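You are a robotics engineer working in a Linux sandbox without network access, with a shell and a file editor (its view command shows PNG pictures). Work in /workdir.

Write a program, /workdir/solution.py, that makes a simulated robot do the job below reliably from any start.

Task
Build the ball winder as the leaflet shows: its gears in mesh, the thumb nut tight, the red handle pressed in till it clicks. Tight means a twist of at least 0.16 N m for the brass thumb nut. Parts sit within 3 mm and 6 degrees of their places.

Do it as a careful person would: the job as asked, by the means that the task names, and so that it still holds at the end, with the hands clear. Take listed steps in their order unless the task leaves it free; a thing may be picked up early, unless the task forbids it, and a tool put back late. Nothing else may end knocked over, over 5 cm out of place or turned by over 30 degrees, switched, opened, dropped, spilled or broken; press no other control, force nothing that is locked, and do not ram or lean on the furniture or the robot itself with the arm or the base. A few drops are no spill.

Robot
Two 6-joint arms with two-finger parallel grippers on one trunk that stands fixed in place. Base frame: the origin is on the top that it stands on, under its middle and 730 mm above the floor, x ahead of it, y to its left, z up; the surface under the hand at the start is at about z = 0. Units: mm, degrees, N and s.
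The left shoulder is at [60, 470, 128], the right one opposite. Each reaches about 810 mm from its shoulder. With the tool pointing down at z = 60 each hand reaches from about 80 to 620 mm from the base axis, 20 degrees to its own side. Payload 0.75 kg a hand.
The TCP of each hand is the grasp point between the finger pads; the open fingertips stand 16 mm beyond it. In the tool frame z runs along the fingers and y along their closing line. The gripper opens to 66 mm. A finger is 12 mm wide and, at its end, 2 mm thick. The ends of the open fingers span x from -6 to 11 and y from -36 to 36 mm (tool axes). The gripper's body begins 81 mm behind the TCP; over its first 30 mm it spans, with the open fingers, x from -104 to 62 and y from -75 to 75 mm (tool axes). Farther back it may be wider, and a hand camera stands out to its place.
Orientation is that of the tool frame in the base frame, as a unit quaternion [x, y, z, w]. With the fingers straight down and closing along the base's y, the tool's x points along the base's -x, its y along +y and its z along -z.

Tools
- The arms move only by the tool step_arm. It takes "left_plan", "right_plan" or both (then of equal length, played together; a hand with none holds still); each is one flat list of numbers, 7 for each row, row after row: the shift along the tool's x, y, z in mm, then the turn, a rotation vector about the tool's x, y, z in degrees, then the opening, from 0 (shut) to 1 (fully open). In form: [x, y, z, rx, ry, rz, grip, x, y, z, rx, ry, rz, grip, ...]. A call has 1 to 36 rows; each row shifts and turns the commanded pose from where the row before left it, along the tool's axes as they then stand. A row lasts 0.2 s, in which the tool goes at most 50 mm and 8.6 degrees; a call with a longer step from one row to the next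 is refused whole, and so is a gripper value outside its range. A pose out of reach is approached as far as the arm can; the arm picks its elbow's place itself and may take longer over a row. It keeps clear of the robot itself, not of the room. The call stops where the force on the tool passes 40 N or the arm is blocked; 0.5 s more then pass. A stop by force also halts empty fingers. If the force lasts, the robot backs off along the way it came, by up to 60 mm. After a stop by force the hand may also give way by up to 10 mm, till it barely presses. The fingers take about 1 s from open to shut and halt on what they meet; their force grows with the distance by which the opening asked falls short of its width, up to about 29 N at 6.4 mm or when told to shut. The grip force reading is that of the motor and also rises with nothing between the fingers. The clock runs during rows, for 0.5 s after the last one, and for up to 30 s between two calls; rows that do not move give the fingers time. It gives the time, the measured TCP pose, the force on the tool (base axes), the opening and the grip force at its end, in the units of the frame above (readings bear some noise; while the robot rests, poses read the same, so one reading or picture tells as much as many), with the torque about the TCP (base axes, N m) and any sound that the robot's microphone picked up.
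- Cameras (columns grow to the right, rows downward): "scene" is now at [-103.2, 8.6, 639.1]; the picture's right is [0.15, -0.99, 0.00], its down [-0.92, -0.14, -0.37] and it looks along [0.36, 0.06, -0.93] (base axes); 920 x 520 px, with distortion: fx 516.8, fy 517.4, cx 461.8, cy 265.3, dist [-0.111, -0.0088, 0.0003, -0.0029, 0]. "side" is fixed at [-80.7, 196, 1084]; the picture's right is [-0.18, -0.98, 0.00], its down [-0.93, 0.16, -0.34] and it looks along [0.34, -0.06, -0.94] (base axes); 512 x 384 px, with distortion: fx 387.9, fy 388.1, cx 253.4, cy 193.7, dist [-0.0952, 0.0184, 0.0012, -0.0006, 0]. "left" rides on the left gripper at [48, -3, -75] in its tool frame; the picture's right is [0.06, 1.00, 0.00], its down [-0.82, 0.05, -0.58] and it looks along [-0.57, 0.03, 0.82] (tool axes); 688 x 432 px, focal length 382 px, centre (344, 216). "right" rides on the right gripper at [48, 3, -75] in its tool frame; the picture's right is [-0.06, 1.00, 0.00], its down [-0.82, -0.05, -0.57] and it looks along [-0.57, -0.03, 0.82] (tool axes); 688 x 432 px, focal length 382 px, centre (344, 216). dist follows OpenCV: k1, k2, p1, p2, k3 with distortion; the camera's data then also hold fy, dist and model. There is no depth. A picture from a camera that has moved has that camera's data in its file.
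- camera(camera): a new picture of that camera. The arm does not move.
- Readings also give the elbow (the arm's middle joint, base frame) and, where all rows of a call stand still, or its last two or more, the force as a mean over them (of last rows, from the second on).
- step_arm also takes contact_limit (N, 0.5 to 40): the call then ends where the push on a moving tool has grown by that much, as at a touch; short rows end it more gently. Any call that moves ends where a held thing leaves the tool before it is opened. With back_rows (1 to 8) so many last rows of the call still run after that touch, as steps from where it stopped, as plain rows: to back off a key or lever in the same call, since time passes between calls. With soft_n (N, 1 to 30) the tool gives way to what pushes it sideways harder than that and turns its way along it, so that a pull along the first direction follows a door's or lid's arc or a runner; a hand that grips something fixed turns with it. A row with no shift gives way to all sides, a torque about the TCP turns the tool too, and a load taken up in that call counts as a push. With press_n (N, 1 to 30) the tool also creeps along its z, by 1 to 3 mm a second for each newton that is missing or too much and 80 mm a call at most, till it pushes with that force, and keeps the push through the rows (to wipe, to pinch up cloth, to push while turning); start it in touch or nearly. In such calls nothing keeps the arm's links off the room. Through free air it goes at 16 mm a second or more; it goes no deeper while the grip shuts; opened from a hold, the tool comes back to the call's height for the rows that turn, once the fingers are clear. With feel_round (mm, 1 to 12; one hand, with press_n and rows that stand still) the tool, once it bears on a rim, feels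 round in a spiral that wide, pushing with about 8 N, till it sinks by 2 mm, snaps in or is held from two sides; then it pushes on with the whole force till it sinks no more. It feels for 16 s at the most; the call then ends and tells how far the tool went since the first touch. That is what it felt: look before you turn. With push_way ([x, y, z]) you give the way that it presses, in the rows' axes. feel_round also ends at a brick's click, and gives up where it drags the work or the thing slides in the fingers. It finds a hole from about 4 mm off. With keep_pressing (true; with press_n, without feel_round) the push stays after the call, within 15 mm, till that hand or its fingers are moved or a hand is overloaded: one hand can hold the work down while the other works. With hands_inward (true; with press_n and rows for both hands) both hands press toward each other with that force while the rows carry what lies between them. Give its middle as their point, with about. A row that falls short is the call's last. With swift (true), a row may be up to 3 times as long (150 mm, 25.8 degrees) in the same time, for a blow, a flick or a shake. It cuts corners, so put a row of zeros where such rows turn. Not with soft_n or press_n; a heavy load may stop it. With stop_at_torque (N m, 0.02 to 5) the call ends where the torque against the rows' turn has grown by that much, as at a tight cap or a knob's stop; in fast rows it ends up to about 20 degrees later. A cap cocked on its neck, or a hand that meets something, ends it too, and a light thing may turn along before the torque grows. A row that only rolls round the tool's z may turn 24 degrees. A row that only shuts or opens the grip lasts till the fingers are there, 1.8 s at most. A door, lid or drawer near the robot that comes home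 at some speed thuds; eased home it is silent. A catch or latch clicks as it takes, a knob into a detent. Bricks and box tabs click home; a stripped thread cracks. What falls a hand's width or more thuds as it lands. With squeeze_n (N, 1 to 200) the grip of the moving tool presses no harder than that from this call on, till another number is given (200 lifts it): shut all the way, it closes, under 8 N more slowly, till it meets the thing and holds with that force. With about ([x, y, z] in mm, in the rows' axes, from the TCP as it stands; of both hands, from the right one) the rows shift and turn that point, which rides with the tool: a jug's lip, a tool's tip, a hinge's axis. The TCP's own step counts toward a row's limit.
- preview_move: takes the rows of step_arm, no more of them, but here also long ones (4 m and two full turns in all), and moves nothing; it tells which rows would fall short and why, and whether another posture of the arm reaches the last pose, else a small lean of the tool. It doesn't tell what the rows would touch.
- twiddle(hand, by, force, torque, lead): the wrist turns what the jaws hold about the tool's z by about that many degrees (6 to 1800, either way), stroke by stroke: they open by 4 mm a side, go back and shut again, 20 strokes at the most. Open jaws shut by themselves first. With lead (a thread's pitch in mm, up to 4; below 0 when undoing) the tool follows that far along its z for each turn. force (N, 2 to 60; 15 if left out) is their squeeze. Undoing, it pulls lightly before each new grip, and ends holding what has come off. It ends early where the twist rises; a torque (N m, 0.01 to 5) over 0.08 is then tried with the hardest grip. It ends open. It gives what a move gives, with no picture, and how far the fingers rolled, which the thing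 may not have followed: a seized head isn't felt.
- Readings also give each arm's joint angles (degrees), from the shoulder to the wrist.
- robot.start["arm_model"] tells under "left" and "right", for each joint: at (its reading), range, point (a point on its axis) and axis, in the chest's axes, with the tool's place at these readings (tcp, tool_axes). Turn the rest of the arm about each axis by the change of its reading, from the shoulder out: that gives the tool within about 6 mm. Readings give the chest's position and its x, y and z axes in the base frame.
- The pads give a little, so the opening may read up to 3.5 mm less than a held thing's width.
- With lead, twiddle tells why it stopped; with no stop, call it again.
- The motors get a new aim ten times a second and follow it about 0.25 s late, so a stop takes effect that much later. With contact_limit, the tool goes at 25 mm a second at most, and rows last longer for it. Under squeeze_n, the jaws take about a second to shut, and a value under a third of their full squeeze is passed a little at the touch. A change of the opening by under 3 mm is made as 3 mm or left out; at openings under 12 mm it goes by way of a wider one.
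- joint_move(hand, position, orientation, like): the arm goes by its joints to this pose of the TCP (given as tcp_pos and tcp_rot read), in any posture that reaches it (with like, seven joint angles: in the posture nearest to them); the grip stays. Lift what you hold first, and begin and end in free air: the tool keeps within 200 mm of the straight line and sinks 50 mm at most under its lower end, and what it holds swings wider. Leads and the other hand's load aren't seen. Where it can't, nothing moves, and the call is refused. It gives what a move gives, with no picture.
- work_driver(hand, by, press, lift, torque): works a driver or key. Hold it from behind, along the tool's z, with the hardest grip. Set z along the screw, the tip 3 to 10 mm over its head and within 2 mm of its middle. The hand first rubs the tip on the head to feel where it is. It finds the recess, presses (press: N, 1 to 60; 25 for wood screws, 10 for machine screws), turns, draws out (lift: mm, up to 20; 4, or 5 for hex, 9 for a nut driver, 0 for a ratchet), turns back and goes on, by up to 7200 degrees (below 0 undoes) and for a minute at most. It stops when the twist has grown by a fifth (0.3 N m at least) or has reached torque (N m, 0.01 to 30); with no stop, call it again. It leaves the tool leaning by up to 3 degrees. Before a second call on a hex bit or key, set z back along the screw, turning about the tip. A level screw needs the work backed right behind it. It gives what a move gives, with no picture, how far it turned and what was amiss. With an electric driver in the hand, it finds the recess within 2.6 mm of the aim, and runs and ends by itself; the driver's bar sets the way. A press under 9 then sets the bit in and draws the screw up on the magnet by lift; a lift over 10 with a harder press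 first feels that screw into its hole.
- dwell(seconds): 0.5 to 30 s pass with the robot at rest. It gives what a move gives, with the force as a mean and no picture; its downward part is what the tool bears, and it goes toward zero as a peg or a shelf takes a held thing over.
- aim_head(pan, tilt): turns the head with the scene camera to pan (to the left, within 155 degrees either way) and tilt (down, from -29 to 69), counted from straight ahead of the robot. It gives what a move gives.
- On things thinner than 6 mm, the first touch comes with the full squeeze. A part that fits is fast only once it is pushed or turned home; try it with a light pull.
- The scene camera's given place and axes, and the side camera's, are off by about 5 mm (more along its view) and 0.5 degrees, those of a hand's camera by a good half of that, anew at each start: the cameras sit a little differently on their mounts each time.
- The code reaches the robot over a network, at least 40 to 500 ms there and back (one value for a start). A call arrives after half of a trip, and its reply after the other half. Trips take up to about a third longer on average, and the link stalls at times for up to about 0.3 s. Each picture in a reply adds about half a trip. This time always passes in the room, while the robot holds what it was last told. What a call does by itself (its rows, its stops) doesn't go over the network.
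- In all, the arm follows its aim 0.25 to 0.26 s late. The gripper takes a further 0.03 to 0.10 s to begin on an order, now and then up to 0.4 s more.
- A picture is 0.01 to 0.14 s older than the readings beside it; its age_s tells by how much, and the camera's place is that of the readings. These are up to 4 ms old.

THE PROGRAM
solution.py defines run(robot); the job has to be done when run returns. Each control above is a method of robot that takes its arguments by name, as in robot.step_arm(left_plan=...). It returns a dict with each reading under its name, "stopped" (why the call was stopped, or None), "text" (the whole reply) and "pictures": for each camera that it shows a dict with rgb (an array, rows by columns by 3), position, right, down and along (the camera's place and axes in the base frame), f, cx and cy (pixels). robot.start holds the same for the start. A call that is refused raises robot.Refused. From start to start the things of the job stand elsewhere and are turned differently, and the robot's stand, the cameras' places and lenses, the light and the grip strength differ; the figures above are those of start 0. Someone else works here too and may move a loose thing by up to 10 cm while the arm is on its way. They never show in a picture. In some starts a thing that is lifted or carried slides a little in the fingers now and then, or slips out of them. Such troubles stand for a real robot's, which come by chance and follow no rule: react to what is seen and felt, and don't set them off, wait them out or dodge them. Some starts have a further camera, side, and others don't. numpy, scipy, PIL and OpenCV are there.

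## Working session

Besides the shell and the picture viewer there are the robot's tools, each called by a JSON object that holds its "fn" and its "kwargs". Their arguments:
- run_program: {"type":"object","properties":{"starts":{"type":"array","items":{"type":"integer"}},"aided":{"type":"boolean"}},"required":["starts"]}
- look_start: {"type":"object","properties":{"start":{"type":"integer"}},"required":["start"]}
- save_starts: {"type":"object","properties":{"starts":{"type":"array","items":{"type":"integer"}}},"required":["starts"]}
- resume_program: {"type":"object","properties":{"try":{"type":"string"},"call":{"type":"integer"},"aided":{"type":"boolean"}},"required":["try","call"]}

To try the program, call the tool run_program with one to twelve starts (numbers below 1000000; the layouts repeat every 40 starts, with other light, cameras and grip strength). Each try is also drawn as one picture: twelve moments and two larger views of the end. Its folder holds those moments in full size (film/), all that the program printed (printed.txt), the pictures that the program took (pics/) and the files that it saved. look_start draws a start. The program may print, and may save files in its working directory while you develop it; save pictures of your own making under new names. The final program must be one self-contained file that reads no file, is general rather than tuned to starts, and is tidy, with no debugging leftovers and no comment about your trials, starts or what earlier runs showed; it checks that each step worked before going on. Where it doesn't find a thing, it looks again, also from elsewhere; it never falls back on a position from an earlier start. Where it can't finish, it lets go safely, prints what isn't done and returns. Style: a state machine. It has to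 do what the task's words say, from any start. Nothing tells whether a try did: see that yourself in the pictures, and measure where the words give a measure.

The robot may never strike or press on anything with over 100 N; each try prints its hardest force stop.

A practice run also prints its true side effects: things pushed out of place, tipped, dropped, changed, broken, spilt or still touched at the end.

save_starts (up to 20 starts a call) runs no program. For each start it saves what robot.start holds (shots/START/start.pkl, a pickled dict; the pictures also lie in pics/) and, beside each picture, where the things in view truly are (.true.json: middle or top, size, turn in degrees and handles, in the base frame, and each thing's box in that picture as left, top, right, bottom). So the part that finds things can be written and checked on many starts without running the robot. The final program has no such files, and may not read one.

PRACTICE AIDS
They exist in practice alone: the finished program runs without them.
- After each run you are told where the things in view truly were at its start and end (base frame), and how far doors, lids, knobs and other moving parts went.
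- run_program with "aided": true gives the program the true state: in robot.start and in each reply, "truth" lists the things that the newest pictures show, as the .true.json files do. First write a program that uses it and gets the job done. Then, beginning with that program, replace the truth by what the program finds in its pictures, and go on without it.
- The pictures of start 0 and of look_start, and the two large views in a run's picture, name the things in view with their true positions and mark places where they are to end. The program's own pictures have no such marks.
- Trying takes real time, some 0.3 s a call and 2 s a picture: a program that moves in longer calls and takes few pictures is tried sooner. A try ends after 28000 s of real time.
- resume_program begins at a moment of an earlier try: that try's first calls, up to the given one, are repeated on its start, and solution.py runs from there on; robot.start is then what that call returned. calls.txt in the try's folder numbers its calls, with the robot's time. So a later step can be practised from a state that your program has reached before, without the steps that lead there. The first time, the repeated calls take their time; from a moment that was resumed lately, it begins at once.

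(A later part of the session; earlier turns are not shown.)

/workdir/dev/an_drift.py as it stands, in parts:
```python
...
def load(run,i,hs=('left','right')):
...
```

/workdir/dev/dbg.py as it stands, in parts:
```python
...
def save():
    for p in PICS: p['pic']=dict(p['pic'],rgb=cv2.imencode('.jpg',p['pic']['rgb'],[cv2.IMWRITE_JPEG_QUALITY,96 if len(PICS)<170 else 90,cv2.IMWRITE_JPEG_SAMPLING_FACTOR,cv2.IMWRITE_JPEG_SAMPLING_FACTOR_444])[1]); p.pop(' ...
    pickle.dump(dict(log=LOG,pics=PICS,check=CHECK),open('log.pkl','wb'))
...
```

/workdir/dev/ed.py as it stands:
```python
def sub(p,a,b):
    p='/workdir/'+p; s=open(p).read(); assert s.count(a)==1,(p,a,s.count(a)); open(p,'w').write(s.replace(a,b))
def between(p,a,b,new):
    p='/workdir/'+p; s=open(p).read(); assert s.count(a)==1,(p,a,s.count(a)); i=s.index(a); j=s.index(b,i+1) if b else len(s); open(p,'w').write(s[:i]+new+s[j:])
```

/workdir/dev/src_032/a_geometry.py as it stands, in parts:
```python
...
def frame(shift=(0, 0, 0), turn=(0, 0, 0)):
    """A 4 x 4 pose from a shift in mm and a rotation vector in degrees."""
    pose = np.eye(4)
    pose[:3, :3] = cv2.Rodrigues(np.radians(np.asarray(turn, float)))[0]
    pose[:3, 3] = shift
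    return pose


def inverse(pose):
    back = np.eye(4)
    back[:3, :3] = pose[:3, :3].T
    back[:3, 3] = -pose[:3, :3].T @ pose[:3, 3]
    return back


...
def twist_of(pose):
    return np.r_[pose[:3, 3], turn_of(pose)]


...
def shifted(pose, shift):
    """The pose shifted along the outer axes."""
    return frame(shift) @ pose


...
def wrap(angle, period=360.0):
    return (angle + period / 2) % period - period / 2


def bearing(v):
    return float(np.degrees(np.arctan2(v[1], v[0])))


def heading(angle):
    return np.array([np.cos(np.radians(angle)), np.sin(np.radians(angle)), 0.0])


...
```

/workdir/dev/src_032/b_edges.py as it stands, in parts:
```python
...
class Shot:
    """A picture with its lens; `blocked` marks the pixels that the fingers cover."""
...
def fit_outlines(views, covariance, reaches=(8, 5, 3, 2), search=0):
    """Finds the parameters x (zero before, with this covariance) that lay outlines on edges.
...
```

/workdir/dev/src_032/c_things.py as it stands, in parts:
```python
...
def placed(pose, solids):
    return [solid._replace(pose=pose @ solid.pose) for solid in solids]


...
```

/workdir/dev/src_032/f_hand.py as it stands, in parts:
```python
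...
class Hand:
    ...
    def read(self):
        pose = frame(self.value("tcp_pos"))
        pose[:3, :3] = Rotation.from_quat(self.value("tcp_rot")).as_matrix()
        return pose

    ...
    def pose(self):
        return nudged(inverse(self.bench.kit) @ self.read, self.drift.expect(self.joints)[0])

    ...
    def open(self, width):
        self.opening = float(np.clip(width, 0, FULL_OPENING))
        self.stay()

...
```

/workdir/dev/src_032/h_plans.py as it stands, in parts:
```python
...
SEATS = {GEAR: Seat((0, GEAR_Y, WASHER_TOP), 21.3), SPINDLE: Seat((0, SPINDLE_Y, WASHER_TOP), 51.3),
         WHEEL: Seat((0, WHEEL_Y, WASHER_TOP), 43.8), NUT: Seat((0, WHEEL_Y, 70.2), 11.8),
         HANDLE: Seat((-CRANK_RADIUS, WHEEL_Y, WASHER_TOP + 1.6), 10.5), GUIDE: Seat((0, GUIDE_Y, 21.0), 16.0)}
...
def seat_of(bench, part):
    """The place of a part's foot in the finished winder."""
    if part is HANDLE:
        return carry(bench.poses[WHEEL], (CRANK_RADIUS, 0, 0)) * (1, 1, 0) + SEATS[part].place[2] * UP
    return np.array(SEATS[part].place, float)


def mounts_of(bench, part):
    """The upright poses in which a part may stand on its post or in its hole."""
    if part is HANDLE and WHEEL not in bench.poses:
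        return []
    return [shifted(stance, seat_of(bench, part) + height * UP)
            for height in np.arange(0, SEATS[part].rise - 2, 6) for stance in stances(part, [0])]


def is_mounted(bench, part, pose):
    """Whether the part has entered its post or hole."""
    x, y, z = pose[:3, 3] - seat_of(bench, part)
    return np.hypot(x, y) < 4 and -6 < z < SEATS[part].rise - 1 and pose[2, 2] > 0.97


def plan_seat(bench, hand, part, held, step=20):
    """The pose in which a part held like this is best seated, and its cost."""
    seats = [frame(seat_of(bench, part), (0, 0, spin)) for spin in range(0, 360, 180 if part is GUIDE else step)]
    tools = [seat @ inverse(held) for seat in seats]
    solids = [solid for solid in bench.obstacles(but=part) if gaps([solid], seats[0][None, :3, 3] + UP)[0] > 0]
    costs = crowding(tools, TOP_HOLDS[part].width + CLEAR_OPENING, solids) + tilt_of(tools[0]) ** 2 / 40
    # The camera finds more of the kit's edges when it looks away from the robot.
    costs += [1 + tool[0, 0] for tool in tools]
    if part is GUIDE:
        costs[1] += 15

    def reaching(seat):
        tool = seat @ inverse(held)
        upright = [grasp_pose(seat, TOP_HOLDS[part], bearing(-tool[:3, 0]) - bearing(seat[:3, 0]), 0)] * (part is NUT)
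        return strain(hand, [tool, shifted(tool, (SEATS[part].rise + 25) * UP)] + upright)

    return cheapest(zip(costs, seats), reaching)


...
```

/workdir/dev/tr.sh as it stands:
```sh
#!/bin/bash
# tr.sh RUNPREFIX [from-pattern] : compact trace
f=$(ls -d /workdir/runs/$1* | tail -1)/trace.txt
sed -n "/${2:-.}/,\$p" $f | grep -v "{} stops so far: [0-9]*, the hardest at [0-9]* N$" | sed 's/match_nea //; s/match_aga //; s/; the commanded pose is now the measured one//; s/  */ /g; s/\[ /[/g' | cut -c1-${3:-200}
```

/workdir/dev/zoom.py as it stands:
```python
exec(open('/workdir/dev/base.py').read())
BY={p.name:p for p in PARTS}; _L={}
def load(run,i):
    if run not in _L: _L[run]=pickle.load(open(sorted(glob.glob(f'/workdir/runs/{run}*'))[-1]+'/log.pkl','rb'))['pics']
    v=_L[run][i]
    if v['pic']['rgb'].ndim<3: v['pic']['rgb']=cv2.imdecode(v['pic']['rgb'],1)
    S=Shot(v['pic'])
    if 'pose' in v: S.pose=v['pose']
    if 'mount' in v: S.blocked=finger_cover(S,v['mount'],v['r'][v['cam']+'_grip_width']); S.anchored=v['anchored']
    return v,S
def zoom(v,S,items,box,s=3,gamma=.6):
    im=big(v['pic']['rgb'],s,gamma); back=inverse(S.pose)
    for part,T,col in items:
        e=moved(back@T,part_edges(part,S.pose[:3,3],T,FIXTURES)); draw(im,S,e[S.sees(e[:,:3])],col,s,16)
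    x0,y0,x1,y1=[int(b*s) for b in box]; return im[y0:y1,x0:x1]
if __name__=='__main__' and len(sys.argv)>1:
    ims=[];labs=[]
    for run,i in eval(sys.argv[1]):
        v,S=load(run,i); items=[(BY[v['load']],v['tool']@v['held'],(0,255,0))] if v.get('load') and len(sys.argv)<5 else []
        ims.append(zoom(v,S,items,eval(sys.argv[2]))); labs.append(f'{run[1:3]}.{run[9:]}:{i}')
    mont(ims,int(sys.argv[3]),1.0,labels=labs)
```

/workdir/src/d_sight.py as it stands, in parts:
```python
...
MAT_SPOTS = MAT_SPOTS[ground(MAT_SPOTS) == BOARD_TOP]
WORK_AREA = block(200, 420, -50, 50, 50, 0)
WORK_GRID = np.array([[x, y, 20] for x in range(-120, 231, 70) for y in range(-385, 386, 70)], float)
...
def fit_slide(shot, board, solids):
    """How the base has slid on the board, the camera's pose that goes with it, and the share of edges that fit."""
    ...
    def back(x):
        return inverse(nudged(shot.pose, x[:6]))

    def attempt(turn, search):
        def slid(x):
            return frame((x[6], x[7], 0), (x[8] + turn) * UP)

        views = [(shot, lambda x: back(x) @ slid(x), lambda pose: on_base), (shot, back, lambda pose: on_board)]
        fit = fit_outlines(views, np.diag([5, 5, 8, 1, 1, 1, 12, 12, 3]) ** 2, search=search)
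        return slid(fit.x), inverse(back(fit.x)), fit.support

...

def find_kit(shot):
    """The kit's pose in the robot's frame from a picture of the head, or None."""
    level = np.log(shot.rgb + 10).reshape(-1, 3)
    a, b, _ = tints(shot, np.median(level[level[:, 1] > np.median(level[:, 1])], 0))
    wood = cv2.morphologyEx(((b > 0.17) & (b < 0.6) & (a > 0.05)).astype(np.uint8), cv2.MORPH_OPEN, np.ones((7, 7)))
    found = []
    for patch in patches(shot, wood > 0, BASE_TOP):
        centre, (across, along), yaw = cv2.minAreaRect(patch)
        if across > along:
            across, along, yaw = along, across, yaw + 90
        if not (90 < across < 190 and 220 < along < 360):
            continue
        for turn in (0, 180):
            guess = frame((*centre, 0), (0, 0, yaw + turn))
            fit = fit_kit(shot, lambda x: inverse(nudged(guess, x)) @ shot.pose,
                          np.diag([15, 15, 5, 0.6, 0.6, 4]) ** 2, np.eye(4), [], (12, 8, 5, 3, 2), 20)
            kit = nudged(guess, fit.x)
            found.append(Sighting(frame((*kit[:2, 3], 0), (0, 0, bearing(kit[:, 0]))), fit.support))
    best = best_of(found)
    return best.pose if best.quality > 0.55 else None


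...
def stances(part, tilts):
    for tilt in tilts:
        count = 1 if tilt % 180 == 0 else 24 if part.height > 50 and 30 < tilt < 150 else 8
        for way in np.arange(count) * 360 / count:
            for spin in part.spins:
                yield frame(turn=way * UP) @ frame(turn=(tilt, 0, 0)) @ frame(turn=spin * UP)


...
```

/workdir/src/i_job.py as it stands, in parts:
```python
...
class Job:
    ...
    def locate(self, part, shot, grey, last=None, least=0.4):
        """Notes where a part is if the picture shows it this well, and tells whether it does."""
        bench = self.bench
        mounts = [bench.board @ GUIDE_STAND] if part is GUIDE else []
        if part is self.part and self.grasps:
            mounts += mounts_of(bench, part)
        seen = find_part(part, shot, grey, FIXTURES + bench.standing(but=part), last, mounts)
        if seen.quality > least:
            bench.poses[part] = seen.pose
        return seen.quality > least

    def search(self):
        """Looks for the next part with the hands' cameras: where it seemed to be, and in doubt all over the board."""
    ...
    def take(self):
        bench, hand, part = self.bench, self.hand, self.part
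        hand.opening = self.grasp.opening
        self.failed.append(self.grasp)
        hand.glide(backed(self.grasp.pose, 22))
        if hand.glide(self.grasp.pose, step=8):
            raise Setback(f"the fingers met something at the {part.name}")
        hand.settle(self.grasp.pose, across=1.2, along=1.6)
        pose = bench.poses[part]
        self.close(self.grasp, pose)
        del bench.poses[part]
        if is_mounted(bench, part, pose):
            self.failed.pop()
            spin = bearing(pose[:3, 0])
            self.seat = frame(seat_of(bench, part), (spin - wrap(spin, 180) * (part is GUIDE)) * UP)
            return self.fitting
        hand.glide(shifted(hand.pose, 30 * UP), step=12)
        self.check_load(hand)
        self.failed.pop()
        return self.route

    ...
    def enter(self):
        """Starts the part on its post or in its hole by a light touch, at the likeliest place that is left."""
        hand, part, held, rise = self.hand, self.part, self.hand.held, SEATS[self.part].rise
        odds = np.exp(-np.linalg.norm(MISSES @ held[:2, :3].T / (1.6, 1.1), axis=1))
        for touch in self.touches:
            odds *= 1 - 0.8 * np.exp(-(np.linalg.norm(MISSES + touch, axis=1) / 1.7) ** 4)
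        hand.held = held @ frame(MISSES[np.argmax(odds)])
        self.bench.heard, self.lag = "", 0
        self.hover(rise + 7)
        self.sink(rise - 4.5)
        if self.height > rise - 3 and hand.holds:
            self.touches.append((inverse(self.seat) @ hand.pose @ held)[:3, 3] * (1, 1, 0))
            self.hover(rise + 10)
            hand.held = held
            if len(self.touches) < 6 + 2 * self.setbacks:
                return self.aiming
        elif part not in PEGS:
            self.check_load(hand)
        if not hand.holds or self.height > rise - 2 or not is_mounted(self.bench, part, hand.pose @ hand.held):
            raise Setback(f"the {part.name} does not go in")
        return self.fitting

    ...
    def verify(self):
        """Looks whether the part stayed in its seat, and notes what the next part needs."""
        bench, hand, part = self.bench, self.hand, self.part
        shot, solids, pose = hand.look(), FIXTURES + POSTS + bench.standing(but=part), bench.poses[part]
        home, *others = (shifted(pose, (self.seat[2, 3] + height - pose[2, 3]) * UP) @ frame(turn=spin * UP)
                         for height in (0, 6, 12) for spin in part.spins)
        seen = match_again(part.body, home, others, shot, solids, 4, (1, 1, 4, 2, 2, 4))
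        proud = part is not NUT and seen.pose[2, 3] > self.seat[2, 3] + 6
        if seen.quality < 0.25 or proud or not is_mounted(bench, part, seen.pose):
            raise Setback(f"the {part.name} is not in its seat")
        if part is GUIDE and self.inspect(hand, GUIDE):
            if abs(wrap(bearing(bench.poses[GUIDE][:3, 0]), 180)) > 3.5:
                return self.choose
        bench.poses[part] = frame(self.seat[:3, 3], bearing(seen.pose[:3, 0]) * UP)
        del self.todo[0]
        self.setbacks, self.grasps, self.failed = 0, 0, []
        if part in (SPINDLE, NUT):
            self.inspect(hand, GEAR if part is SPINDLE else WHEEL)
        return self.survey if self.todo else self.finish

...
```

View /workdir/runs/033_start161/film.png

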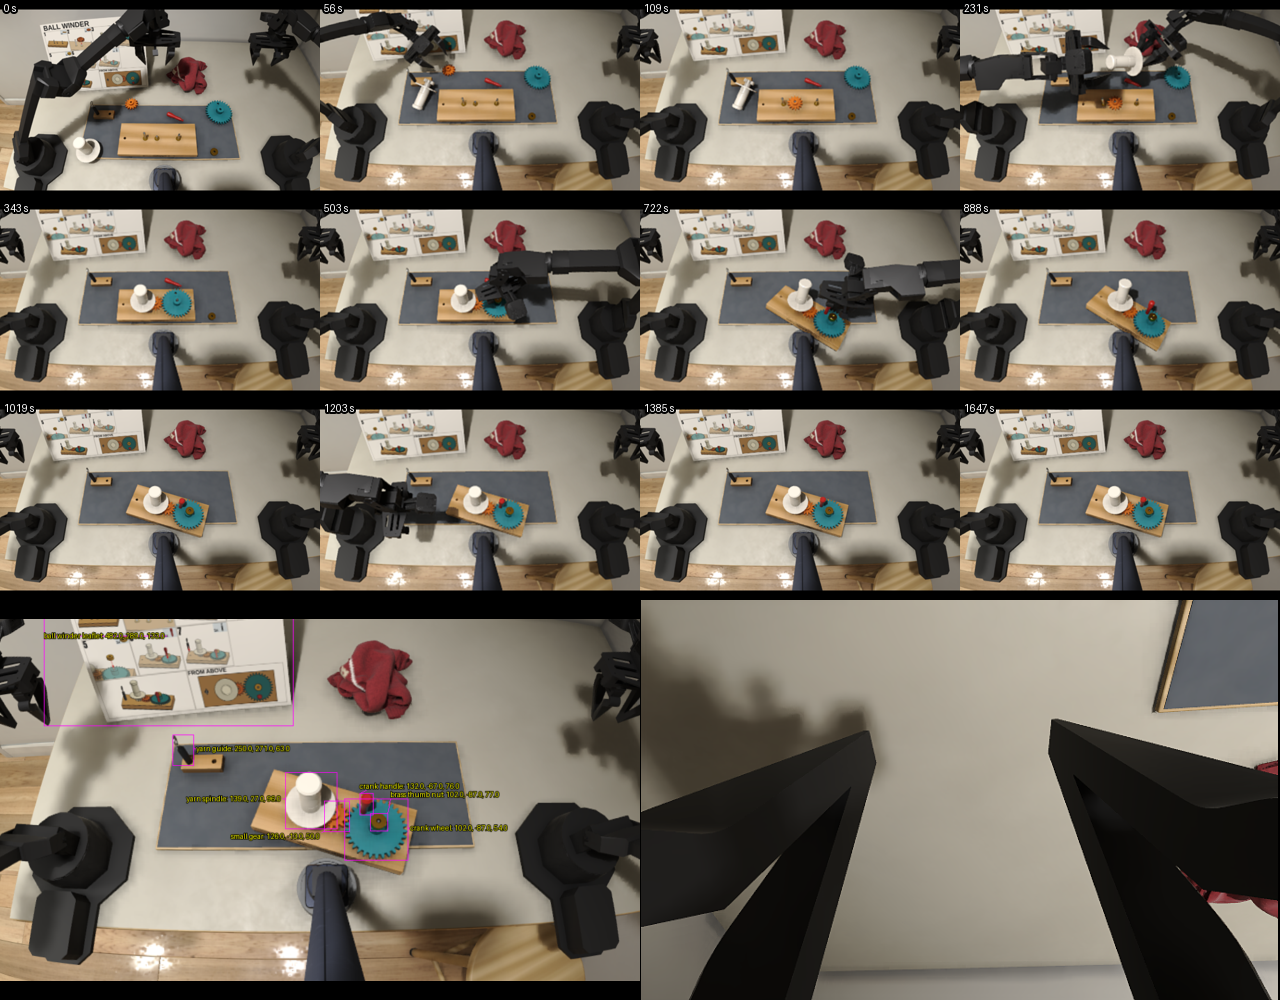

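```bash
cd /workdir && sed -n '/def best_shift/,/^def /p;/^def fit_outlines/,$p' src/b_edges.py; python3 - <<'P'
import glob,re,collections
out=collections.defaultdict(list)
for f in sorted(glob.glob('/workdir/runs/0[23]*_start*/trace.txt')):
    if int(f.split('/')[3][:3])<26: continue
    last=None;state=None
    for l in open(f):
        if l.startswith('=='):
            state=l.split()[1]; name=' '.join(l.split()[5:-1])
        m=re.search(r'pic \d+ [lr] .*at \[\s*(\S+)\s+(\S+)\s+(\S+?)\s*\]',l)
        if m:
            z=float(m.group(3))
            if state=='approach': last=z
            if state=='take' and last: out[name].append((round(z-last,1),f.split('/')[3]))
for k,v in out.items():
    v.sort(); print(k,len(v),v[:4],v[len(v)//2][0])
P
python3 dev/show.py 033_start161 "[3,4,5,6,7,8]" 3 0.7
```

```text
    def best_shift(self, outline, reach):
        """The shift in pixels that lays an outline best on the picture's edges, and its score."""
        outline = outline[::1 + len(outline) // 150]
        at, normal = self.across(outline)
        step = 1 + reach // 12
        offsets = np.arange(-reach, reach + 1, step)
        u = np.clip(np.round(at[:, :1]).astype(int) + offsets, 0, self.width - 1)
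        v = np.clip(np.round(at[:, 1:]).astype(int) + offsets, 0, self.height - 1)
        slope = self.slope(max(0.7 * step, 1.5))[v[:, :, None], u[:, None, :]]
        weights = (-outline[:, 9:, None] * normal[:, None, :]).reshape(-1, 6).astype(np.float32)
        votes = np.tanh(np.einsum("nvuk,nk->nvu", slope, weights) / 0.1).mean(0)
        votes = votes * (1 - 0.05 * (offsets[:, None] ** 2 + offsets ** 2) / reach ** 2)
        row, column = np.unravel_index(np.argmax(votes), votes.shape)
        return np.array([offsets[column], offsets[row]], float), float(votes[row, column])

    def slope(self, blur):
        """How the colours change to the right and downward, at this scale in pixels."""
        if blur not in self.blurred:
            level = cv2.GaussianBlur(np.log(self.rgb + 10), (0, 0), blur) * blur / 6
            slope = np.stack([cv2.Sobel(level, cv2.CV_32F, 1, 0), cv2.Sobel(level, cv2.CV_32F, 0, 1)], -1)
            slope[self.blocked > 0] = 0
            self.blurred[blur] = slope.reshape(self.height, self.width, 6)
        return self.blurred[blur]


def slopes(function, x):
def fit_outlines(views, covariance, reaches=(8, 5, 3, 2), search=0):
    """Finds the parameters x (zero before, with this covariance) that lay outlines on edges.

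    A view is (shot, place, outline): place(x) is a thing's pose in the camera's frame, and
    outline(pose) gives its unhidden samples. With search, each view is first slid over the picture.
    """
    prior = np.linalg.inv(covariance)
    x = np.zeros(len(prior))
    for reach in ([0] if search else []) + list(reaches):
        rows, misses, clears = [], [], []
        for shot, place, outline in views:
            pose = place(x)
            own = outline(pose)
            own = own[shot.sees(carry(pose, own[:, :3]))]
            if len(own) < 4:
                continue
            at, jacobian = slopes(lambda y: shot.project(carry(place(y), own[:, :3])), x)
            if reach:
                target, normal, clear = shot.seek(moved(pose, own), reach)
                rows.append(np.einsum("ni,nik->nk", normal, jacobian))
                misses.append(np.sum((target - at) * normal, 1))
                clears.append(clear)
            else:
                shift, _ = shot.best_shift(moved(pose, own), search)
                rows.append(jacobian.reshape(-1, len(x)))
                misses.append(np.tile(shift, len(own)))
                clears.append(np.full(2 * len(own), 1.0 / len(own)))
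        if not rows:
            return Fit(x, 0.0, 0, np.zeros_like(prior))
        rows, misses, clears = np.vstack(rows), np.concatenate(misses), np.concatenate(clears)
        step = np.zeros(len(x))
        for scale in (max(reach, 1) * np.array([1.0, 0.6, 0.4, 0.3, 0.25]) if reach else [1e3]):
            weight = clears / (1 + ((misses - rows @ step) / scale) ** 2) ** 2 / max(reach / 3, 1) ** 2
            evidence = rows.T @ (rows * weight[:, None])
            step = np.linalg.solve(evidence + prior, rows.T @ (weight * misses) - prior @ x)
        x = x + step
    count = float(np.sum(clears * (np.abs(misses - rows @ step) < 1.0)))
    return Fit(x, count / len(clears), count, evidence)
small gear 108 [(-2.6, '031_start136'), (-2.3, '027_start2'), (-1.4, '029_start126'), (1.3, '027_start3')] 6.6
yarn guide 120 [(0.5, '027_start6'), (2.0, '031_start136'), (3.1, '027_start1'), (4.3, '028_start119')] 8.2
thumb nut 118 [(-6.2, '031_start134'), (-0.3, '033_start162'), (0.4, '032_start147'), (0.8, '029_start122')] 6.6
handle 110 [(-8.8, '033_start161'), (-7.6, '031_start133'), (-1.9, '031_start136'), (-1.0, '032_start148')] 7.2
crank wheel 100 [(1.2, '027_start7'), (1.2, '029_start121'), (1.3, '029_start125'), (1.8, '032_start145')] 5.9
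spindle 99 [(-0.3, '027_start3'), (1.5, '027_start6'), (1.5, '032_start145'), (2.0, '029_start122')] 6.1
```

View /workdir/view/a.png

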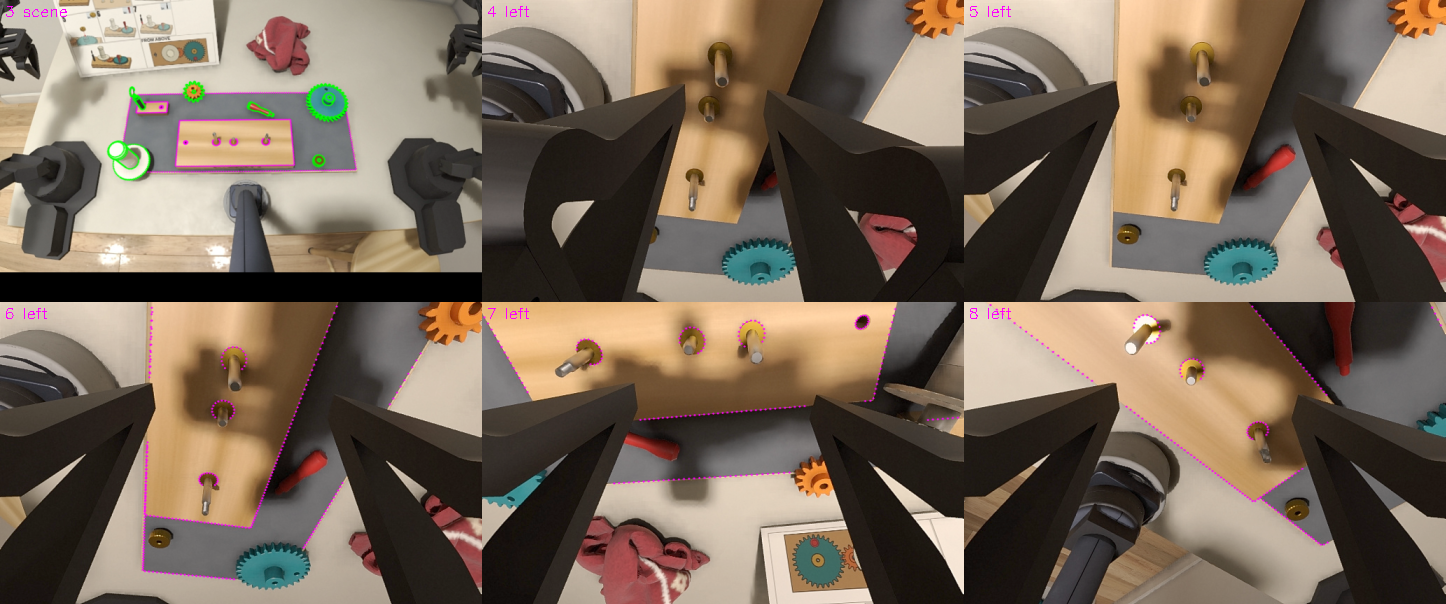

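```bash
cd /workdir && cat dev/off.py | head -40; sed -n 1,25p dev/show.py; ls runs/033_start161/pics | sed -n '1,8p'
```

```text
import sys,os; _a=sys.argv; sys.argv=sys.argv[:1]
exec(open('/workdir/dev/zoom.py').read()); sys.argv=_a
os.makedirs('/tmp/off',exist_ok=True); os.chdir('/tmp/off')
exec(open('/workdir/dev/dbg.py').read())
def revive(run,call,name,at=None):
    """The job as it stood when a state began, with the readings of call `at`."""
    d=pickle.load(open(glob.glob(f'/workdir/runs/{run}*/log.pkl')[0],'rb')); blob=d['check'][(call,name)]
    START[0]=pickle.loads(blob)['start']
    class R:
        start=START[0]; Refused=RuntimeError
        def camera(s,camera): return dict(pictures={camera:START[0]['pictures'][camera]})
    job=Job(R()); thaw(job,blob)
    job.bench.reading=[r for n,k,r,c in d['log'] if c<=(at or call)][-1]
    return job
exec(open('/workdir/dev/base.py').read())
run=sorted(glob.glob(f'/workdir/runs/{sys.argv[1]}*'))[-1]
P=pickle.load(open(run+'/log.pkl','rb'))['pics']; BY={p.name:p for p in PARTS}; ims=[]; idx=list(eval(sys.argv[2]))
for i in idx:
    v=P[i]; v['pic']['rgb']=cv2.imdecode(v['pic']['rgb'],1) if v['pic']['rgb'].ndim<3 else v['pic']['rgb']; S=Shot(v['pic']); im=big(v['pic']['rgb'])
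    if 'pose' in v:
        S.pose=v['pose']; back=inverse(S.pose)
        if v['cam']!='scene': S.blocked=finger_cover(S,v['mount'],v['r'][v['cam']+'_grip_width'])
        sol=[s for n,T,q in v['fits'] for s in placed(T,BY[n].solids)]+[s for n,T in v['poses'].items() for s in placed(T,BY[n].solids)]
        e=moved(back,kit_edges(np.vstack([BASE_OUTLINE,moved(v.get("board",np.eye(4)),BOARD_OUTLINE)]),S.pose[:3,3],sol)); draw(im,S,e[S.sees(e[:,:3])],(255,0,255))
        for n,T,q in v['fits']:
            e=moved(back@T,part_edges(BY[n],S.pose[:3,3],T,FIXTURES)); draw(im,S,e[S.sees(e[:,:3])])
    ims.append(im if v['cam']!='scene' else cv2.resize(im,(688,389),interpolation=cv2.INTER_AREA))
mont(ims,int(sys.argv[3]) if len(sys.argv)>3 else 3,float(sys.argv[4]) if len(sys.argv)>4 else 1.0,labels=[f"{i} {P[i]['cam']}" for i in idx])
000_left.json
000_left.png
000_right.json
000_right.png
000_scene.json
000_scene.png
000_side.json
000_side.png
```

```bash
cd /workdir && python3 - <<'P'
exec(open('dev/ed.py').read())
between('src/d_sight.py','    def attempt(turn, search):','def find_kit','''    def attempt(guess, search):
        def slid(x):
            return frame((x[6], x[7], 0), x[8] * UP) @ guess

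        views = [(shot, lambda x: back(x) @ slid(x), lambda pose: on_base), (shot, back, lambda pose: on_board)]
        fit = fit_outlines(views, np.diag([5, 5, 8, 1, 1, 1, 20, 20, 3]) ** 2, search=search)
        return slid(fit.x), inverse(back(fit.x)), fit.support

    found = [attempt(np.eye(4), 11)]
    for turn in sorted(range(-40, 41, 5), key=abs):
        if max(support for _, _, support in found) < SURE_KIT:
            found += [attempt(frame(turn=turn * UP), search) for search in (35, 80)]
    return max(found, key=lambda entry: entry[2])


''')
sub('src/d_sight.py','WORK_AREA = block','SURE_KIT = 2\nWORK_AREA = block')
P
cat > dev/an_slide.py <<'P'
import sys,glob,pickle,time
exec(open('/workdir/dev/base.py').read())
BY={p.name:p for p in PARTS}
def go(run,only=None,sure=2):
    global SURE_KIT
    SURE_KIT=sure
    P=pickle.load(open(run+'/log.pkl','rb'))['pics']; kit0=None; out=[]
    for i,v in enumerate(P):
        if v['cam']!='scene' or 'pose' not in v: continue
        pic=dict(v['pic']); pic['rgb']=cv2.imdecode(pic['rgb'],1) if pic['rgb'].ndim<3 else pic['rgb']
        S=Shot(pic)
        if kit0 is None: kit0=S.pose@inverse(v['pose'])
        if only and i not in only: continue
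        S.pose=inverse(kit0)@S.pose
        sol=[s for n,T in v['poses'].items() if abs(T[0,3])<2 for s in placed(T,BY[n].solids)]
        t=time.process_time(); slid,cam,sup=fit_slide(S,np.eye(4),sol)
        out.append((i,np.round(twist_of(slid)[[0,1,5]],1).tolist(),round(sup,2),round(time.process_time()-t,1)))
    return out
if sys.argv[1]=='a':
    for o in go('/workdir/runs/033_start161',[71,80,85,89,101]): print(o)
else:
    for r in sorted(glob.glob('/workdir/runs/03[23]_start*')): print(r[-3:],[o[2] for o in go(r,sure=0)][:9])
P
python3 dev/an_slide.py a; python3 dev/an_slide.py b
```

```text
(71, [-0.7, -1.4, -0.3], 0.99, 0.9)
(80, [-35.2, -35.2, -32.3], 0.72, 0.8)
(85, [-35.5, -35.8, -32.3], 0.71, 0.8)
(89, [-35.2, -35.4, -32.3], 0.71, 0.9)
(101, [-33.3, -37.1, -28.2], 0.75, 0.8)
120 [0.97, 0.97, 0.96, 0.99, 0.99, 0.99, 0.99, 0.99]
136 [0.94, 0.94, 0.96, 0.99, 0.99, 0.98]
144 [0.94, 0.95, 0.99, 0.99, 0.99, 0.99]
145 [0.94, 0.94, 0.96, 0.99, 0.99, 0.99, 0.99]
146 [0.95, 0.96, 0.98, 0.99, 0.99, 0.99, 0.99]
147 [0.92, 0.94, 0.97, 0.99, 0.99, 0.99, 0.99]
148 [0.93, 0.93, 0.93, 0.97, 0.98, 0.98, 0.98]
149 [0.98, 0.98, 0.99, 0.99, 0.99, 0.99]
150 [0.93, 0.92, 0.96, 0.96, 0.99, 0.99, 0.99]
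151 [0.93, 0.94, 0.98, 0.98, 0.99, 0.99]
152 [0.93, 0.94, 0.96, 0.99, 0.99, 0.99, 0.99]
153 [0.95, 0.96, 0.98, 0.98, 0.99, 0.99, 0.99]
154 [0.93, 0.92, 0.95, 0.98, 0.98, 0.98]
155 [0.96, 0.96, 0.96, 0.98, 0.99, 0.99]
156 [0.96, 0.96, 0.99, 0.92, 0.91, 0.91, 0.99, 0.99, 0.99]
157 [0.95, 0.97, 0.99, 0.99, 0.99, 0.99]
158 [0.95, 0.96, 0.99, 0.98, 0.99, 0.99]
159 [0.93, 0.93, 0.95, 0.98, 0.99, 0.95, 0.95, 0.99, 0.99]
160 [0.97, 0.96, 0.99, 0.99, 0.99, 0.99]
161 [0.9, 0.92, 0.95, 0.99, 0.99, 0.98, 0.62, 0.6, 0.6]
162 [0.91, 0.91, 0.95, 0.99, 0.99, 0.98]
163 [0.96, 0.94, 0.98, 0.98, 0.99, 0.99]
164 [0.92, 0.92, 0.96, 0.99, 0.99, 0.99, 0.99]
165 [0.95, 0.95, 0.98, 0.91, 0.91, 0.91, 0.98, 0.98, 0.98]
```

```bash
cd /workdir && python3 - <<'P'
exec(open('dev/ed.py').read())
between('src/d_sight.py','    def attempt(guess, search):','def find_kit','''    def attempt(turn, search):
        def slid(x):
            return frame((x[6], x[7], 0), (x[8] + turn) * UP)

        views = [(shot, lambda x: back(x) @ slid(x), lambda pose: on_base), (shot, back, lambda pose: on_board)]
        fit = fit_outlines(views, np.diag([5, 5, 8, 1, 1, 1, 20, 20, 3]) ** 2, search=search)
        return slid(fit.x), inverse(back(fit.x)), fit.support

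    guesses = [(0, 11), *product(range(-40, 41, 5), (35, 80))]
    return max((attempt(*guess) for guess in guesses), key=lambda found: found[2])


''')
sub('src/d_sight.py','SURE_KIT = 2\n','')
between('src/h_plans.py','def mounts_of','def plan_seat','''def mounts_of(bench, part):
    """The upright poses in which a part may stand on its post or in its hole, wherever the wheel has turned that."""
    places = [SEATS[part].place]
    if part is HANDLE:
        places = [places[0] + CRANK_RADIUS * (heading(way) + heading(0)) for way in range(0, 360, 5)]
    return [shifted(stance, place + height * UP) for place in places
            for height in np.arange(0, SEATS[part].rise - 2, 6) for stance in stances(part, [0])]


def is_mounted(part, pose):
    """Whether the part has entered its post or hole."""
    x, y, z = pose[:3, 3] - SEATS[part].place
    off = np.hypot(x - CRANK_RADIUS, y) - CRANK_RADIUS if part is HANDLE else np.hypot(x, y)
    return abs(off) < 7 and -6 < z < SEATS[part].rise - 1 and pose[2, 2] > 0.97


''')
s=open('src/i_job.py').read()
s=s.replace('is_mounted(bench, ','is_mounted(').replace('is_mounted(self.bench, ','is_mounted(').replace('mounts_of(bench, ','mounts_of(')
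open('src/i_job.py','w').write(s)
sub('src/h_plans.py','def mounts_of(bench, part):','def mounts_of(part):')
P
grep -n "is_mounted\|mounts_of" src/*.py dev/dbg.py dev/faults.py dev/t_plan.py
```

```text
src/h_plans.py:86:def mounts_of(part):
src/h_plans.py:95:def is_mounted(part, pose):
src/i_job.py:88:            mounts += mounts_of(part)
src/i_job.py:156:            shot, solids, mounts = hand.look(), bench.standing(but=part) + bench.loads() + POSTS, mounts_of(part)
src/i_job.py:206:        if is_mounted(part, pose):
src/i_job.py:387:        if not hand.holds or self.height > rise - 2 or not is_mounted(part, hand.pose @ hand.held):
src/i_job.py:490:        if seen.quality < 0.25 or proud or not is_mounted(part, seen.pose):
src/i_job.py:517:        if part is NUT and is_mounted(part, pose):
src/i_job.py:535:                    self.let_go() if is_mounted(self.part, hand.pose @ hand.held) else self.set_down()
```

```bash
cd /workdir && python3 - <<'P'
exec(open('dev/ed.py').read())
sub('src/i_job.py','''            spin = bearing(pose[:3, 0])
            self.seat = frame(seat_of(bench, part), (spin - wrap(spin, 180) * (part is GUIDE)) * UP)
''','''            self.seat = seated(part, pose)
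''')
sub('src/i_job.py','''        bench.poses[part] = frame(self.seat[:3, 3], bearing(seen.pose[:3, 0]) * UP)
''','''        bench.poses[part] = seated(part, seen.pose)
''')
sub('src/h_plans.py','''def plan_seat(''','''def seated(part, pose):
    """The pose in which a mounted part ends when it is fully home."""
    x, y, z = SEATS[part].place
    spin = bearing(pose[:3, 0])
    if part is HANDLE:
        x, y = pose[:2, 3]
    return frame((x, y, z), (spin - wrap(spin, 180) * (part is GUIDE)) * UP)


def plan_seat(''')
P
for r in 156 165; do echo "#### $r"; dev/tr.sh 033_start$r "" 170 | grep -v "find_part [thy]" | grep -m1 -B12 -A24 "SETBACK" | cut -c1-130; done; echo "#### 164";  dev/tr.sh 033_start164 "" 170 | grep -B12 -A6 "passed its limit" | cut -c1-140
```

```text
#### 156
 [115] pic 30 r d=2.5/3.5 at [-2.7 -28.6 186. ] w 65.9
 [118] pic 31 r d=1.0/0.6 at [20.5 -11.5 184.7] w 65.9
== approach [118] t=211.9 real=323 crank wheel right
 [121] pic 32 r d=2.3/0.5 at [18.9 -231.9 92.5] w 48.1
 match_lyi crank wheel q0.78 [18.3 -232.1 8.7] tilt 0.1 yaw 1.4
 [122] settle 0x [1.3 0.3 0.4] F [-0.1, 0.4, 4.5]
 [123] pic 33 r d=0.5/0.2 at [18. -230.8 61.1] w 48.1
 match_lyi crank wheel q0.72 [18.3 -232.2 9. ] tilt 0.1 yaw 1.3
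== take [123] t=221.0 real=333 crank wheel right
 [125] settle 0x [0.4 0.3 -1.1] F [-0.3, 1.2, 6.5]
 [128] pic 34 r d=0.2/0.1 at [18.3 -231.4 66.8] w 27.0
 crank wheel q0.03 [17.9 -232.4 35.8] tilt 0.9 yaw 1.2
 SETBACK the crank wheel does not show in the fingers
== recover [128] t=228.2 real=345 crank wheel right
 [129] pic 35 overview True [-0.3 -0.6 0. ]
 [130] pic 36 r LOOSE d=0.0/0.0 at [18.3 -231.4 66.8] w 27.0
 crank wheel q0.06 [18. -232.5 35.5] tilt 0.3 yaw 0.8
 SETBACK the crank wheel does not show in the fingers
== recover [130] t=228.2 real=349 crank wheel right
 [131] pic 37 overview True [-0.3 -0.6 0. ]
 [132] pic 38 r LOOSE d=0.0/0.0 at [18.3 -231.4 66.8] w 27.0
 crank wheel q0.04 [18. -232.7 35.9] tilt 0.6 yaw 0.8
 SETBACK the crank wheel does not show in the fingers
== recover [132] t=228.2 real=353 crank wheel right
 [133] pic 39 overview True [-0.3 -0.7 0. ]
== set_down [133] t=228.2 real=354 crank wheel right
 [134 t=234.2] step_arm {} stopped in row 1 (right hand): the held thing left the tool
 SETBACK the right arm was stopped: stopped in row 1 (right hand): the held thing left the tool
== recover [134] t=234.2 real=357 crank wheel right
== survey [136] t=237.4 real=359 crank wheel right
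 [139] pic 40 overview True [-0.3 -0.6 0. ]
 find_part crank wheel q0.81 [18.3 -233.2 8.7] tilt 0.1 yaw -0.9
== search [139] t=243.4 real=366 crank wheel right
 [142] pic 41 r d=0.6/0.1 at [7. -265.7 128.8] w 65.9
 find_part crank wheel q0.87 [18. -232.4 8.6] tilt 0.3 yaw -1.0
== choose [142] t=251.0 real=373 crank wheel right
== approach [142] t=251.0 real=373 crank wheel right
#### 165
 [107] pic 30 r d=2.0/3.2 at [0. -30.8 188.2] w 66.1
 [110] pic 31 r d=0.8/1.2 at [18.6 -9.6 188.9] w 66.1
== approach [110] t=199.9 real=329 crank wheel right
 [113] pic 32 r d=2.3/0.3 at [4.2 -229. 93.5] w 47.9
 match_lyi crank wheel q0.76 [5.2 -229.9 8.7] tilt 0.0 yaw 5.9
 [114] settle 0x [-0.2 -0.7 -0.9] F [0.2, 1.9, 5.7]
 [115] pic 33 r d=0.3/0.0 at [6.6 -227.8 62.6] w 47.9
 match_lyi crank wheel q0.74 [5. -229.8 9.1] tilt 0.2 yaw 6.0
== take [115] t=208.1 real=338 crank wheel right
 [118] settle 1x [0.5 -0.7 0.6] F [0.3, -1.7, 3.0]
 [121] pic 34 r d=0.1/0.0 at [4.5 -230.5 67.3] w 23.8
 crank wheel q0.04 [3.6 -232.1 36.8] tilt 1.6 yaw 6.0
 SETBACK the crank wheel does not show in the fingers
== recover [121] t=215.2 real=347 crank wheel right
 [122] pic 35 overview True [-0.1 -0.1 0.1]
 [123] pic 36 r LOOSE d=0.0/0.0 at [4.5 -230.3 67.3] w 23.8
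 crank wheel q0.11 [3.7 -231.6 37.2] tilt 0.5 yaw 5.9
 SETBACK the crank wheel does not show in the fingers
== recover [123] t=215.2 real=351 crank wheel right
 [124] pic 37 overview True [-0.1 -0.1 0.1]
 [125] pic 38 r d=0.0/0.0 at [4.5 -230.3 67.3] w 23.8
 crank wheel q0.08 [3.6 -231.8 37.1] tilt 1.1 yaw 6.3
 SETBACK the crank wheel does not show in the fingers
== recover [125] t=215.2 real=354 crank wheel right
 [126] pic 39 overview True [-0.1 -0.1 0.1]
== set_down [126] t=215.2 real=356 crank wheel right
 [127 t=219.3] step_arm {} stopped in row 1 (right hand): the held thing left the tool
 SETBACK the right arm was stopped: stopped in row 1 (right hand): the held thing left the tool
== recover [127] t=219.3 real=358 crank wheel right
== survey [129] t=222.2 real=360 crank wheel right
 [132] pic 40 overview True [-0.1 0. 0.1]
 find_part crank wheel q0.81 [4. -232.7 8.7] tilt 0.0 yaw 3.6
== search [132] t=227.3 real=366 crank wheel right
 [135] pic 41 r d=0.5/0.3 at [-7. -263.5 130.4] w 66.1
 find_part crank wheel q0.88 [3.9 -232.4 8.9] tilt 0.2 yaw 3.7
== choose [135] t=234.0 real=372 crank wheel right
== approach [135] t=234.0 real=373 crank wheel right
#### 164
```

```bash
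cd /workdir && python3 dev/show.py 033_start156 "[33,34,35]" 3 0.7; cp view/a.png view/b.png; python3 dev/show.py 033_start165 "[33,34,35]" 3 0.7; python3 -c "
from PIL import Image
a,b=Image.open('view/b.png'),Image.open('view/a.png');W=Image.new('RGB',(a.width,a.height*2));W.paste(a,(0,0));W.paste(b,(0,a.height));W.save('view/a.png')"; grep -n -i "stop\|limit" runs/033_start164/calls.txt | cut -c1-220 | head;  dev/tr.sh 033_start164 "" 170 | grep -n "stopped\|SETBACK" | cut -c1-170
```

```text
162: SETBACK the thumb nut is not where it was
225: [227 t=390.3] step_arm {'stop_at_torque': 0.12} stopped in row 12 (left hand): the torque grew by the amount asked
341: [337 t=595.2] step_arm {'press_n': 28, 'push_way': [0.19504243235153781, -0.013783927205558927, 0.9806979417400585]} stopped in row 7 (left hand): the force on the t
```

View /workdir/view/a.png

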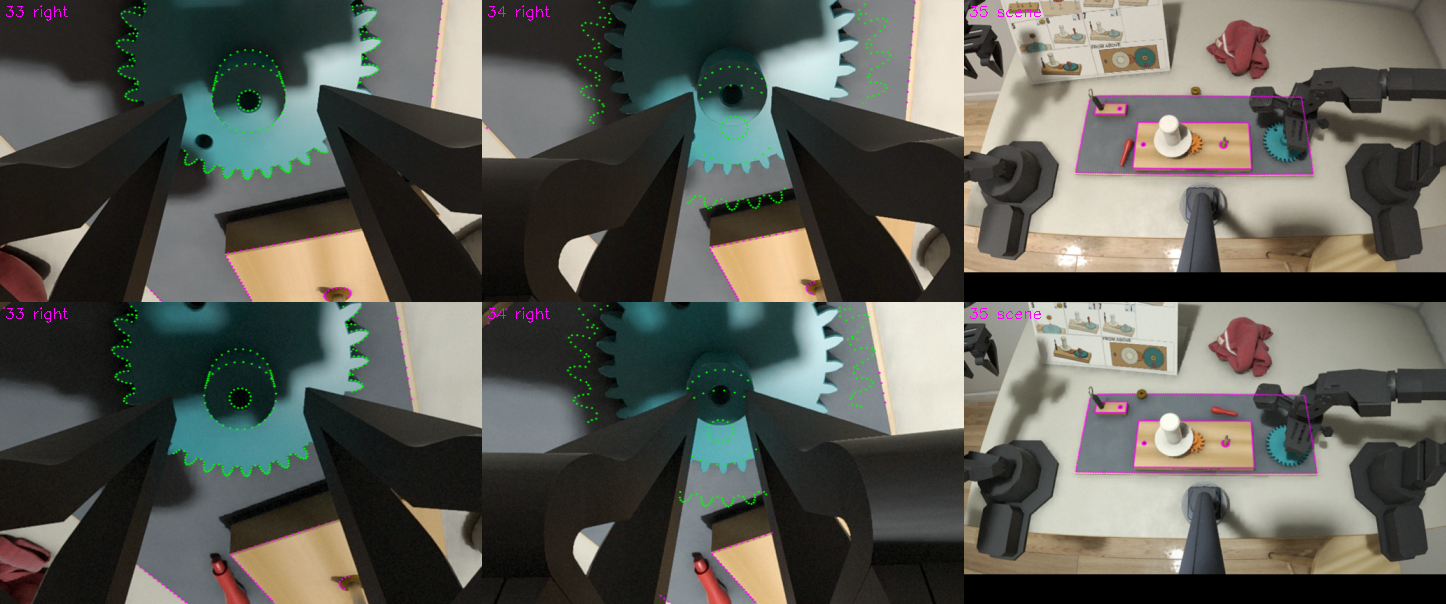

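```bash
cd /workdir && dev/tr.sh 033_start164 "" 250 | sed -n '322,348p' | sed -E "s/\{'push_way[^}]*\}//; s/'push_way[^}]*\}//" | cut -c1-150; echo ---; dev/tr.sh 033_start159 "" 170 | grep -v "find_part [y]\|settle" | grep -m1 -B16 -A42 "SETBACK" | cut -c1-110
```

```text
== verify [318] t=555.5 real=860 yarn guide left
 [319] pic 76 l d=0.1/0.0 at [-7.7 119.9 124.5] w 33.2
 yarn guide q0.65 [1.6 120. 20.6] tilt 0.3 yaw -0.3
 [322] pic 77 l d=0.4/0.2 at [18.7 119.5 125.5] w 33.2
 loop yarn guide q1.00 [-0.3 119.6 22.3] tilt 0.2 yaw 29.9
== choose [322] t=559.8 real=874 yarn guide left
== approach [322] t=559.8 real=874 yarn guide left
 [326] pic 78 l d=0.9/0.2 at [9.5 125.8 138.7] w 33.2
 match_lyi yarn guide q0.46 [0.8 120.5 22.2] tilt 0.3 yaw 29.9
 [327] settle 0x [0.3 1.1 -0.1] F [1.1, -1.7, 6.4]
 [328] pic 79 l d=0.2/0.1 at [5.2 121.9 106. ] w 33.2
 match_lyi yarn guide q0.70 [1.2 120.7 23.5] tilt 0.2 yaw 29.8
== take [328] t=579.3 real=892 yarn guide left
 [331] settle 1x [0.8 0.7 0.1] F [0.8, -1.9, 5.9]
== press [332] t=584.6 real=898 yarn guide left
 [333] glide to [0. 120. 21.] miss [1.2 -0.1 2.5] [-0.1 -0.2 0.2] F [-1.7, 12.3, 4.3]
 [334] push (10, 8)  tcp [0.5 119.1 84.9] tilt 11.5 F [-1.2, 10.4, 12.9] T [0.31, 0.07, -0.01]
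 [335] push (16, 8)  tcp [0.9 118.4 84.5] tilt 11.4 F [0.6, 9.1, 22.7] T [0.65, 0.23, -0.08]
 [336] push (22, 8)  tcp [1.2 117.9 84. ] tilt 11.3 F [0.8, 8.8, 28.6] T [0.81, 0.24, -0.08]
 [337 t=595.2] step_arm {'press_n': 28,  stopped in row 7 (left hand): the force on the tool passed its limit at 41 N (the readings are from after the
 [337] push (28, 8)  tcp [1.5 118. 79.4] tilt 11.2 F [1.7, -0.8, 5.4] T [-0.46, 0.08, 0.08]
 [338] push (1, 6) {} tcp [1.6 117.9 79.4] tilt 11.2 F [3.1, -0.4, 7.8] T [0.14, 0.24, -0.02]
== release [338] t=597.1 real=929 yarn guide left
== verify [340] t=601.7 real=937 yarn guide left
 [341] pic 80 l d=1.4/0.1 at [10.4 119. 122.7] w 33.6
 yarn guide q0.71 [1.1 120.1 23. ] tilt 0.6 yaw -0.2
 [345] pic 81 l d=0.3/0.1 at [19.5 119.7 126.5] w 33.6
---
== approach [251] t=447.4 real=697 handle left
 [254] pic 61 l d=0.9/0.2 at [144.1 146.5 81.7] w 32.0
 match_lyi handle q0.59 [130. 151.3 18.9] tilt 98.7 yaw 76.4
 [256] pic 62 l d=0.5/0.0 at [148.8 146.2 48.5] w 32.0
 match_lyi handle q0.60 [129.9 151.1 19.7] tilt 99.4 yaw 76.4
== take [256] t=464.8 real=724 handle left
 [262] pic 63 l d=0.0/0.0 at [156.1 146.4 56. ] w 10.9
 handle q0.31 [130.9 151.3 49.2] tilt 100.3 yaw 75.9
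== route [262] t=474.8 real=738 handle left
== hand_over [262] t=474.8 real=738 handle left
 [265] pic 64 l d=0.2/0.2 at [67.7 -36.5 181.5] w 10.9
 handle q0.31 [60.1 -22.6 159.9] tilt 60.4 yaw 29.7
 [269] pic 65 r d=1.7/0.4 at [88.4 -110.8 215.1] w 43.9
 handle q0.21 [55.2 -24.8 150.2] tilt 60.5 yaw 27.8
 [271] pic 66 r d=0.2/0.0 at [87.7 -90.9 201.7] w 43.9
 handle q0.03 [59.3 -22.2 160.3] tilt 60.3 yaw 29.5
 SETBACK the right hand does not see the handle
== recover [271] t=489.1 real=762 handle left
 [276] pic 67 overview True [-2.2 1.5 -0.7]
 [277] pic 68 l d=0.2/0.0 at [67.5 -36.7 181.4] w 10.9
 handle q0.33 [59.8 -22.8 159.9] tilt 60.5 yaw 29.8
== route [277] t=497.5 real=777 handle left
== hand_over [277] t=497.5 real=777 handle left
 [280] pic 69 l d=0.1/0.0 at [67.1 -35.9 180. ] w 10.9
 handle q0.34 [58.8 -22.1 158.4] tilt 60.2 yaw 30.2
 [285] pic 70 r d=0.3/0.1 at [90.7 -112.2 214.2] w 44.2
 handle q0.23 [55.2 -24.7 148.7] tilt 60.1 yaw 28.7
 [287] pic 71 r d=0.1/0.0 at [86.3 -91.9 201.9] w 44.2
 handle q0.00 [58.4 -21.9 158.2] tilt 60.1 yaw 30.1
 SETBACK the right hand does not see the handle
== recover [287] t=509.8 real=797 handle left
 [292] pic 72 overview True [-2.2 1.5 -0.7]
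 [293] pic 73 l d=0.0/0.0 at [67. -35.8 179.9] w 10.9
 handle q0.42 [56.8 -17.3 163.3] tilt 87.1 yaw 22.3
== route [293] t=518.1 real=811 handle left
== hand_over [293] t=518.1 real=811 handle left
== set_down [293] t=518.1 real=811 handle left
== survey [298] t=534.5 real=836 handle left
 [301] pic 74 overview True [-2.2 1.4 -0.7]
 find_part handle q0.91 [125.6 20.1 15.2] tilt 87.5 yaw 0.0
== search [301] t=542.5 real=846 handle left
 [304] pic 75 l d=0.6/0.2 at [112. 17.5 129.1] w 66.0
 find_part handle q0.89 [125.5 19.4 13. ] tilt 84.8 yaw 2.4
== choose [304] t=548.4 real=852 handle left
== approach [304] t=548.4 real=857 handle left
 [307] pic 76 l d=0.1/0.2 at [126.3 -9.7 82.1] w 32.0
 match_lyi handle q0.69 [125. 19.4 12.7] tilt 84.1 yaw 3.0
 [309] pic 77 l d=0.2/0.0 at [124.1 -9.6 48.9] w 32.0
 match_lyi handle q0.72 [125. 19.4 13.3] tilt 84.8 yaw 2.5
== take [309] t=561.6 real=877 handle left
 [314 t=572.8] step_arm {} stopped in row 4 (left hand): the held thing left the tool
 SETBACK the handle slipped out
== recover [314] t=572.8 real=895 handle left
== survey [316] t=575.6 real=897 handle left
 [319] pic 78 overview True [-2.2 1.3 -0.7]
 find_part handle q0.90 [125.2 28.7 15.7] tilt 88.7 yaw -0.8
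== search [319] t=582.0 real=904 handle left
 [322] pic 79 l d=0.4/0.2 at [88.6 -11.4 131.6] w 66.0
 find_part handle q0.88 [124. 28. 16.3] tilt 90.9 yaw 0.6
```

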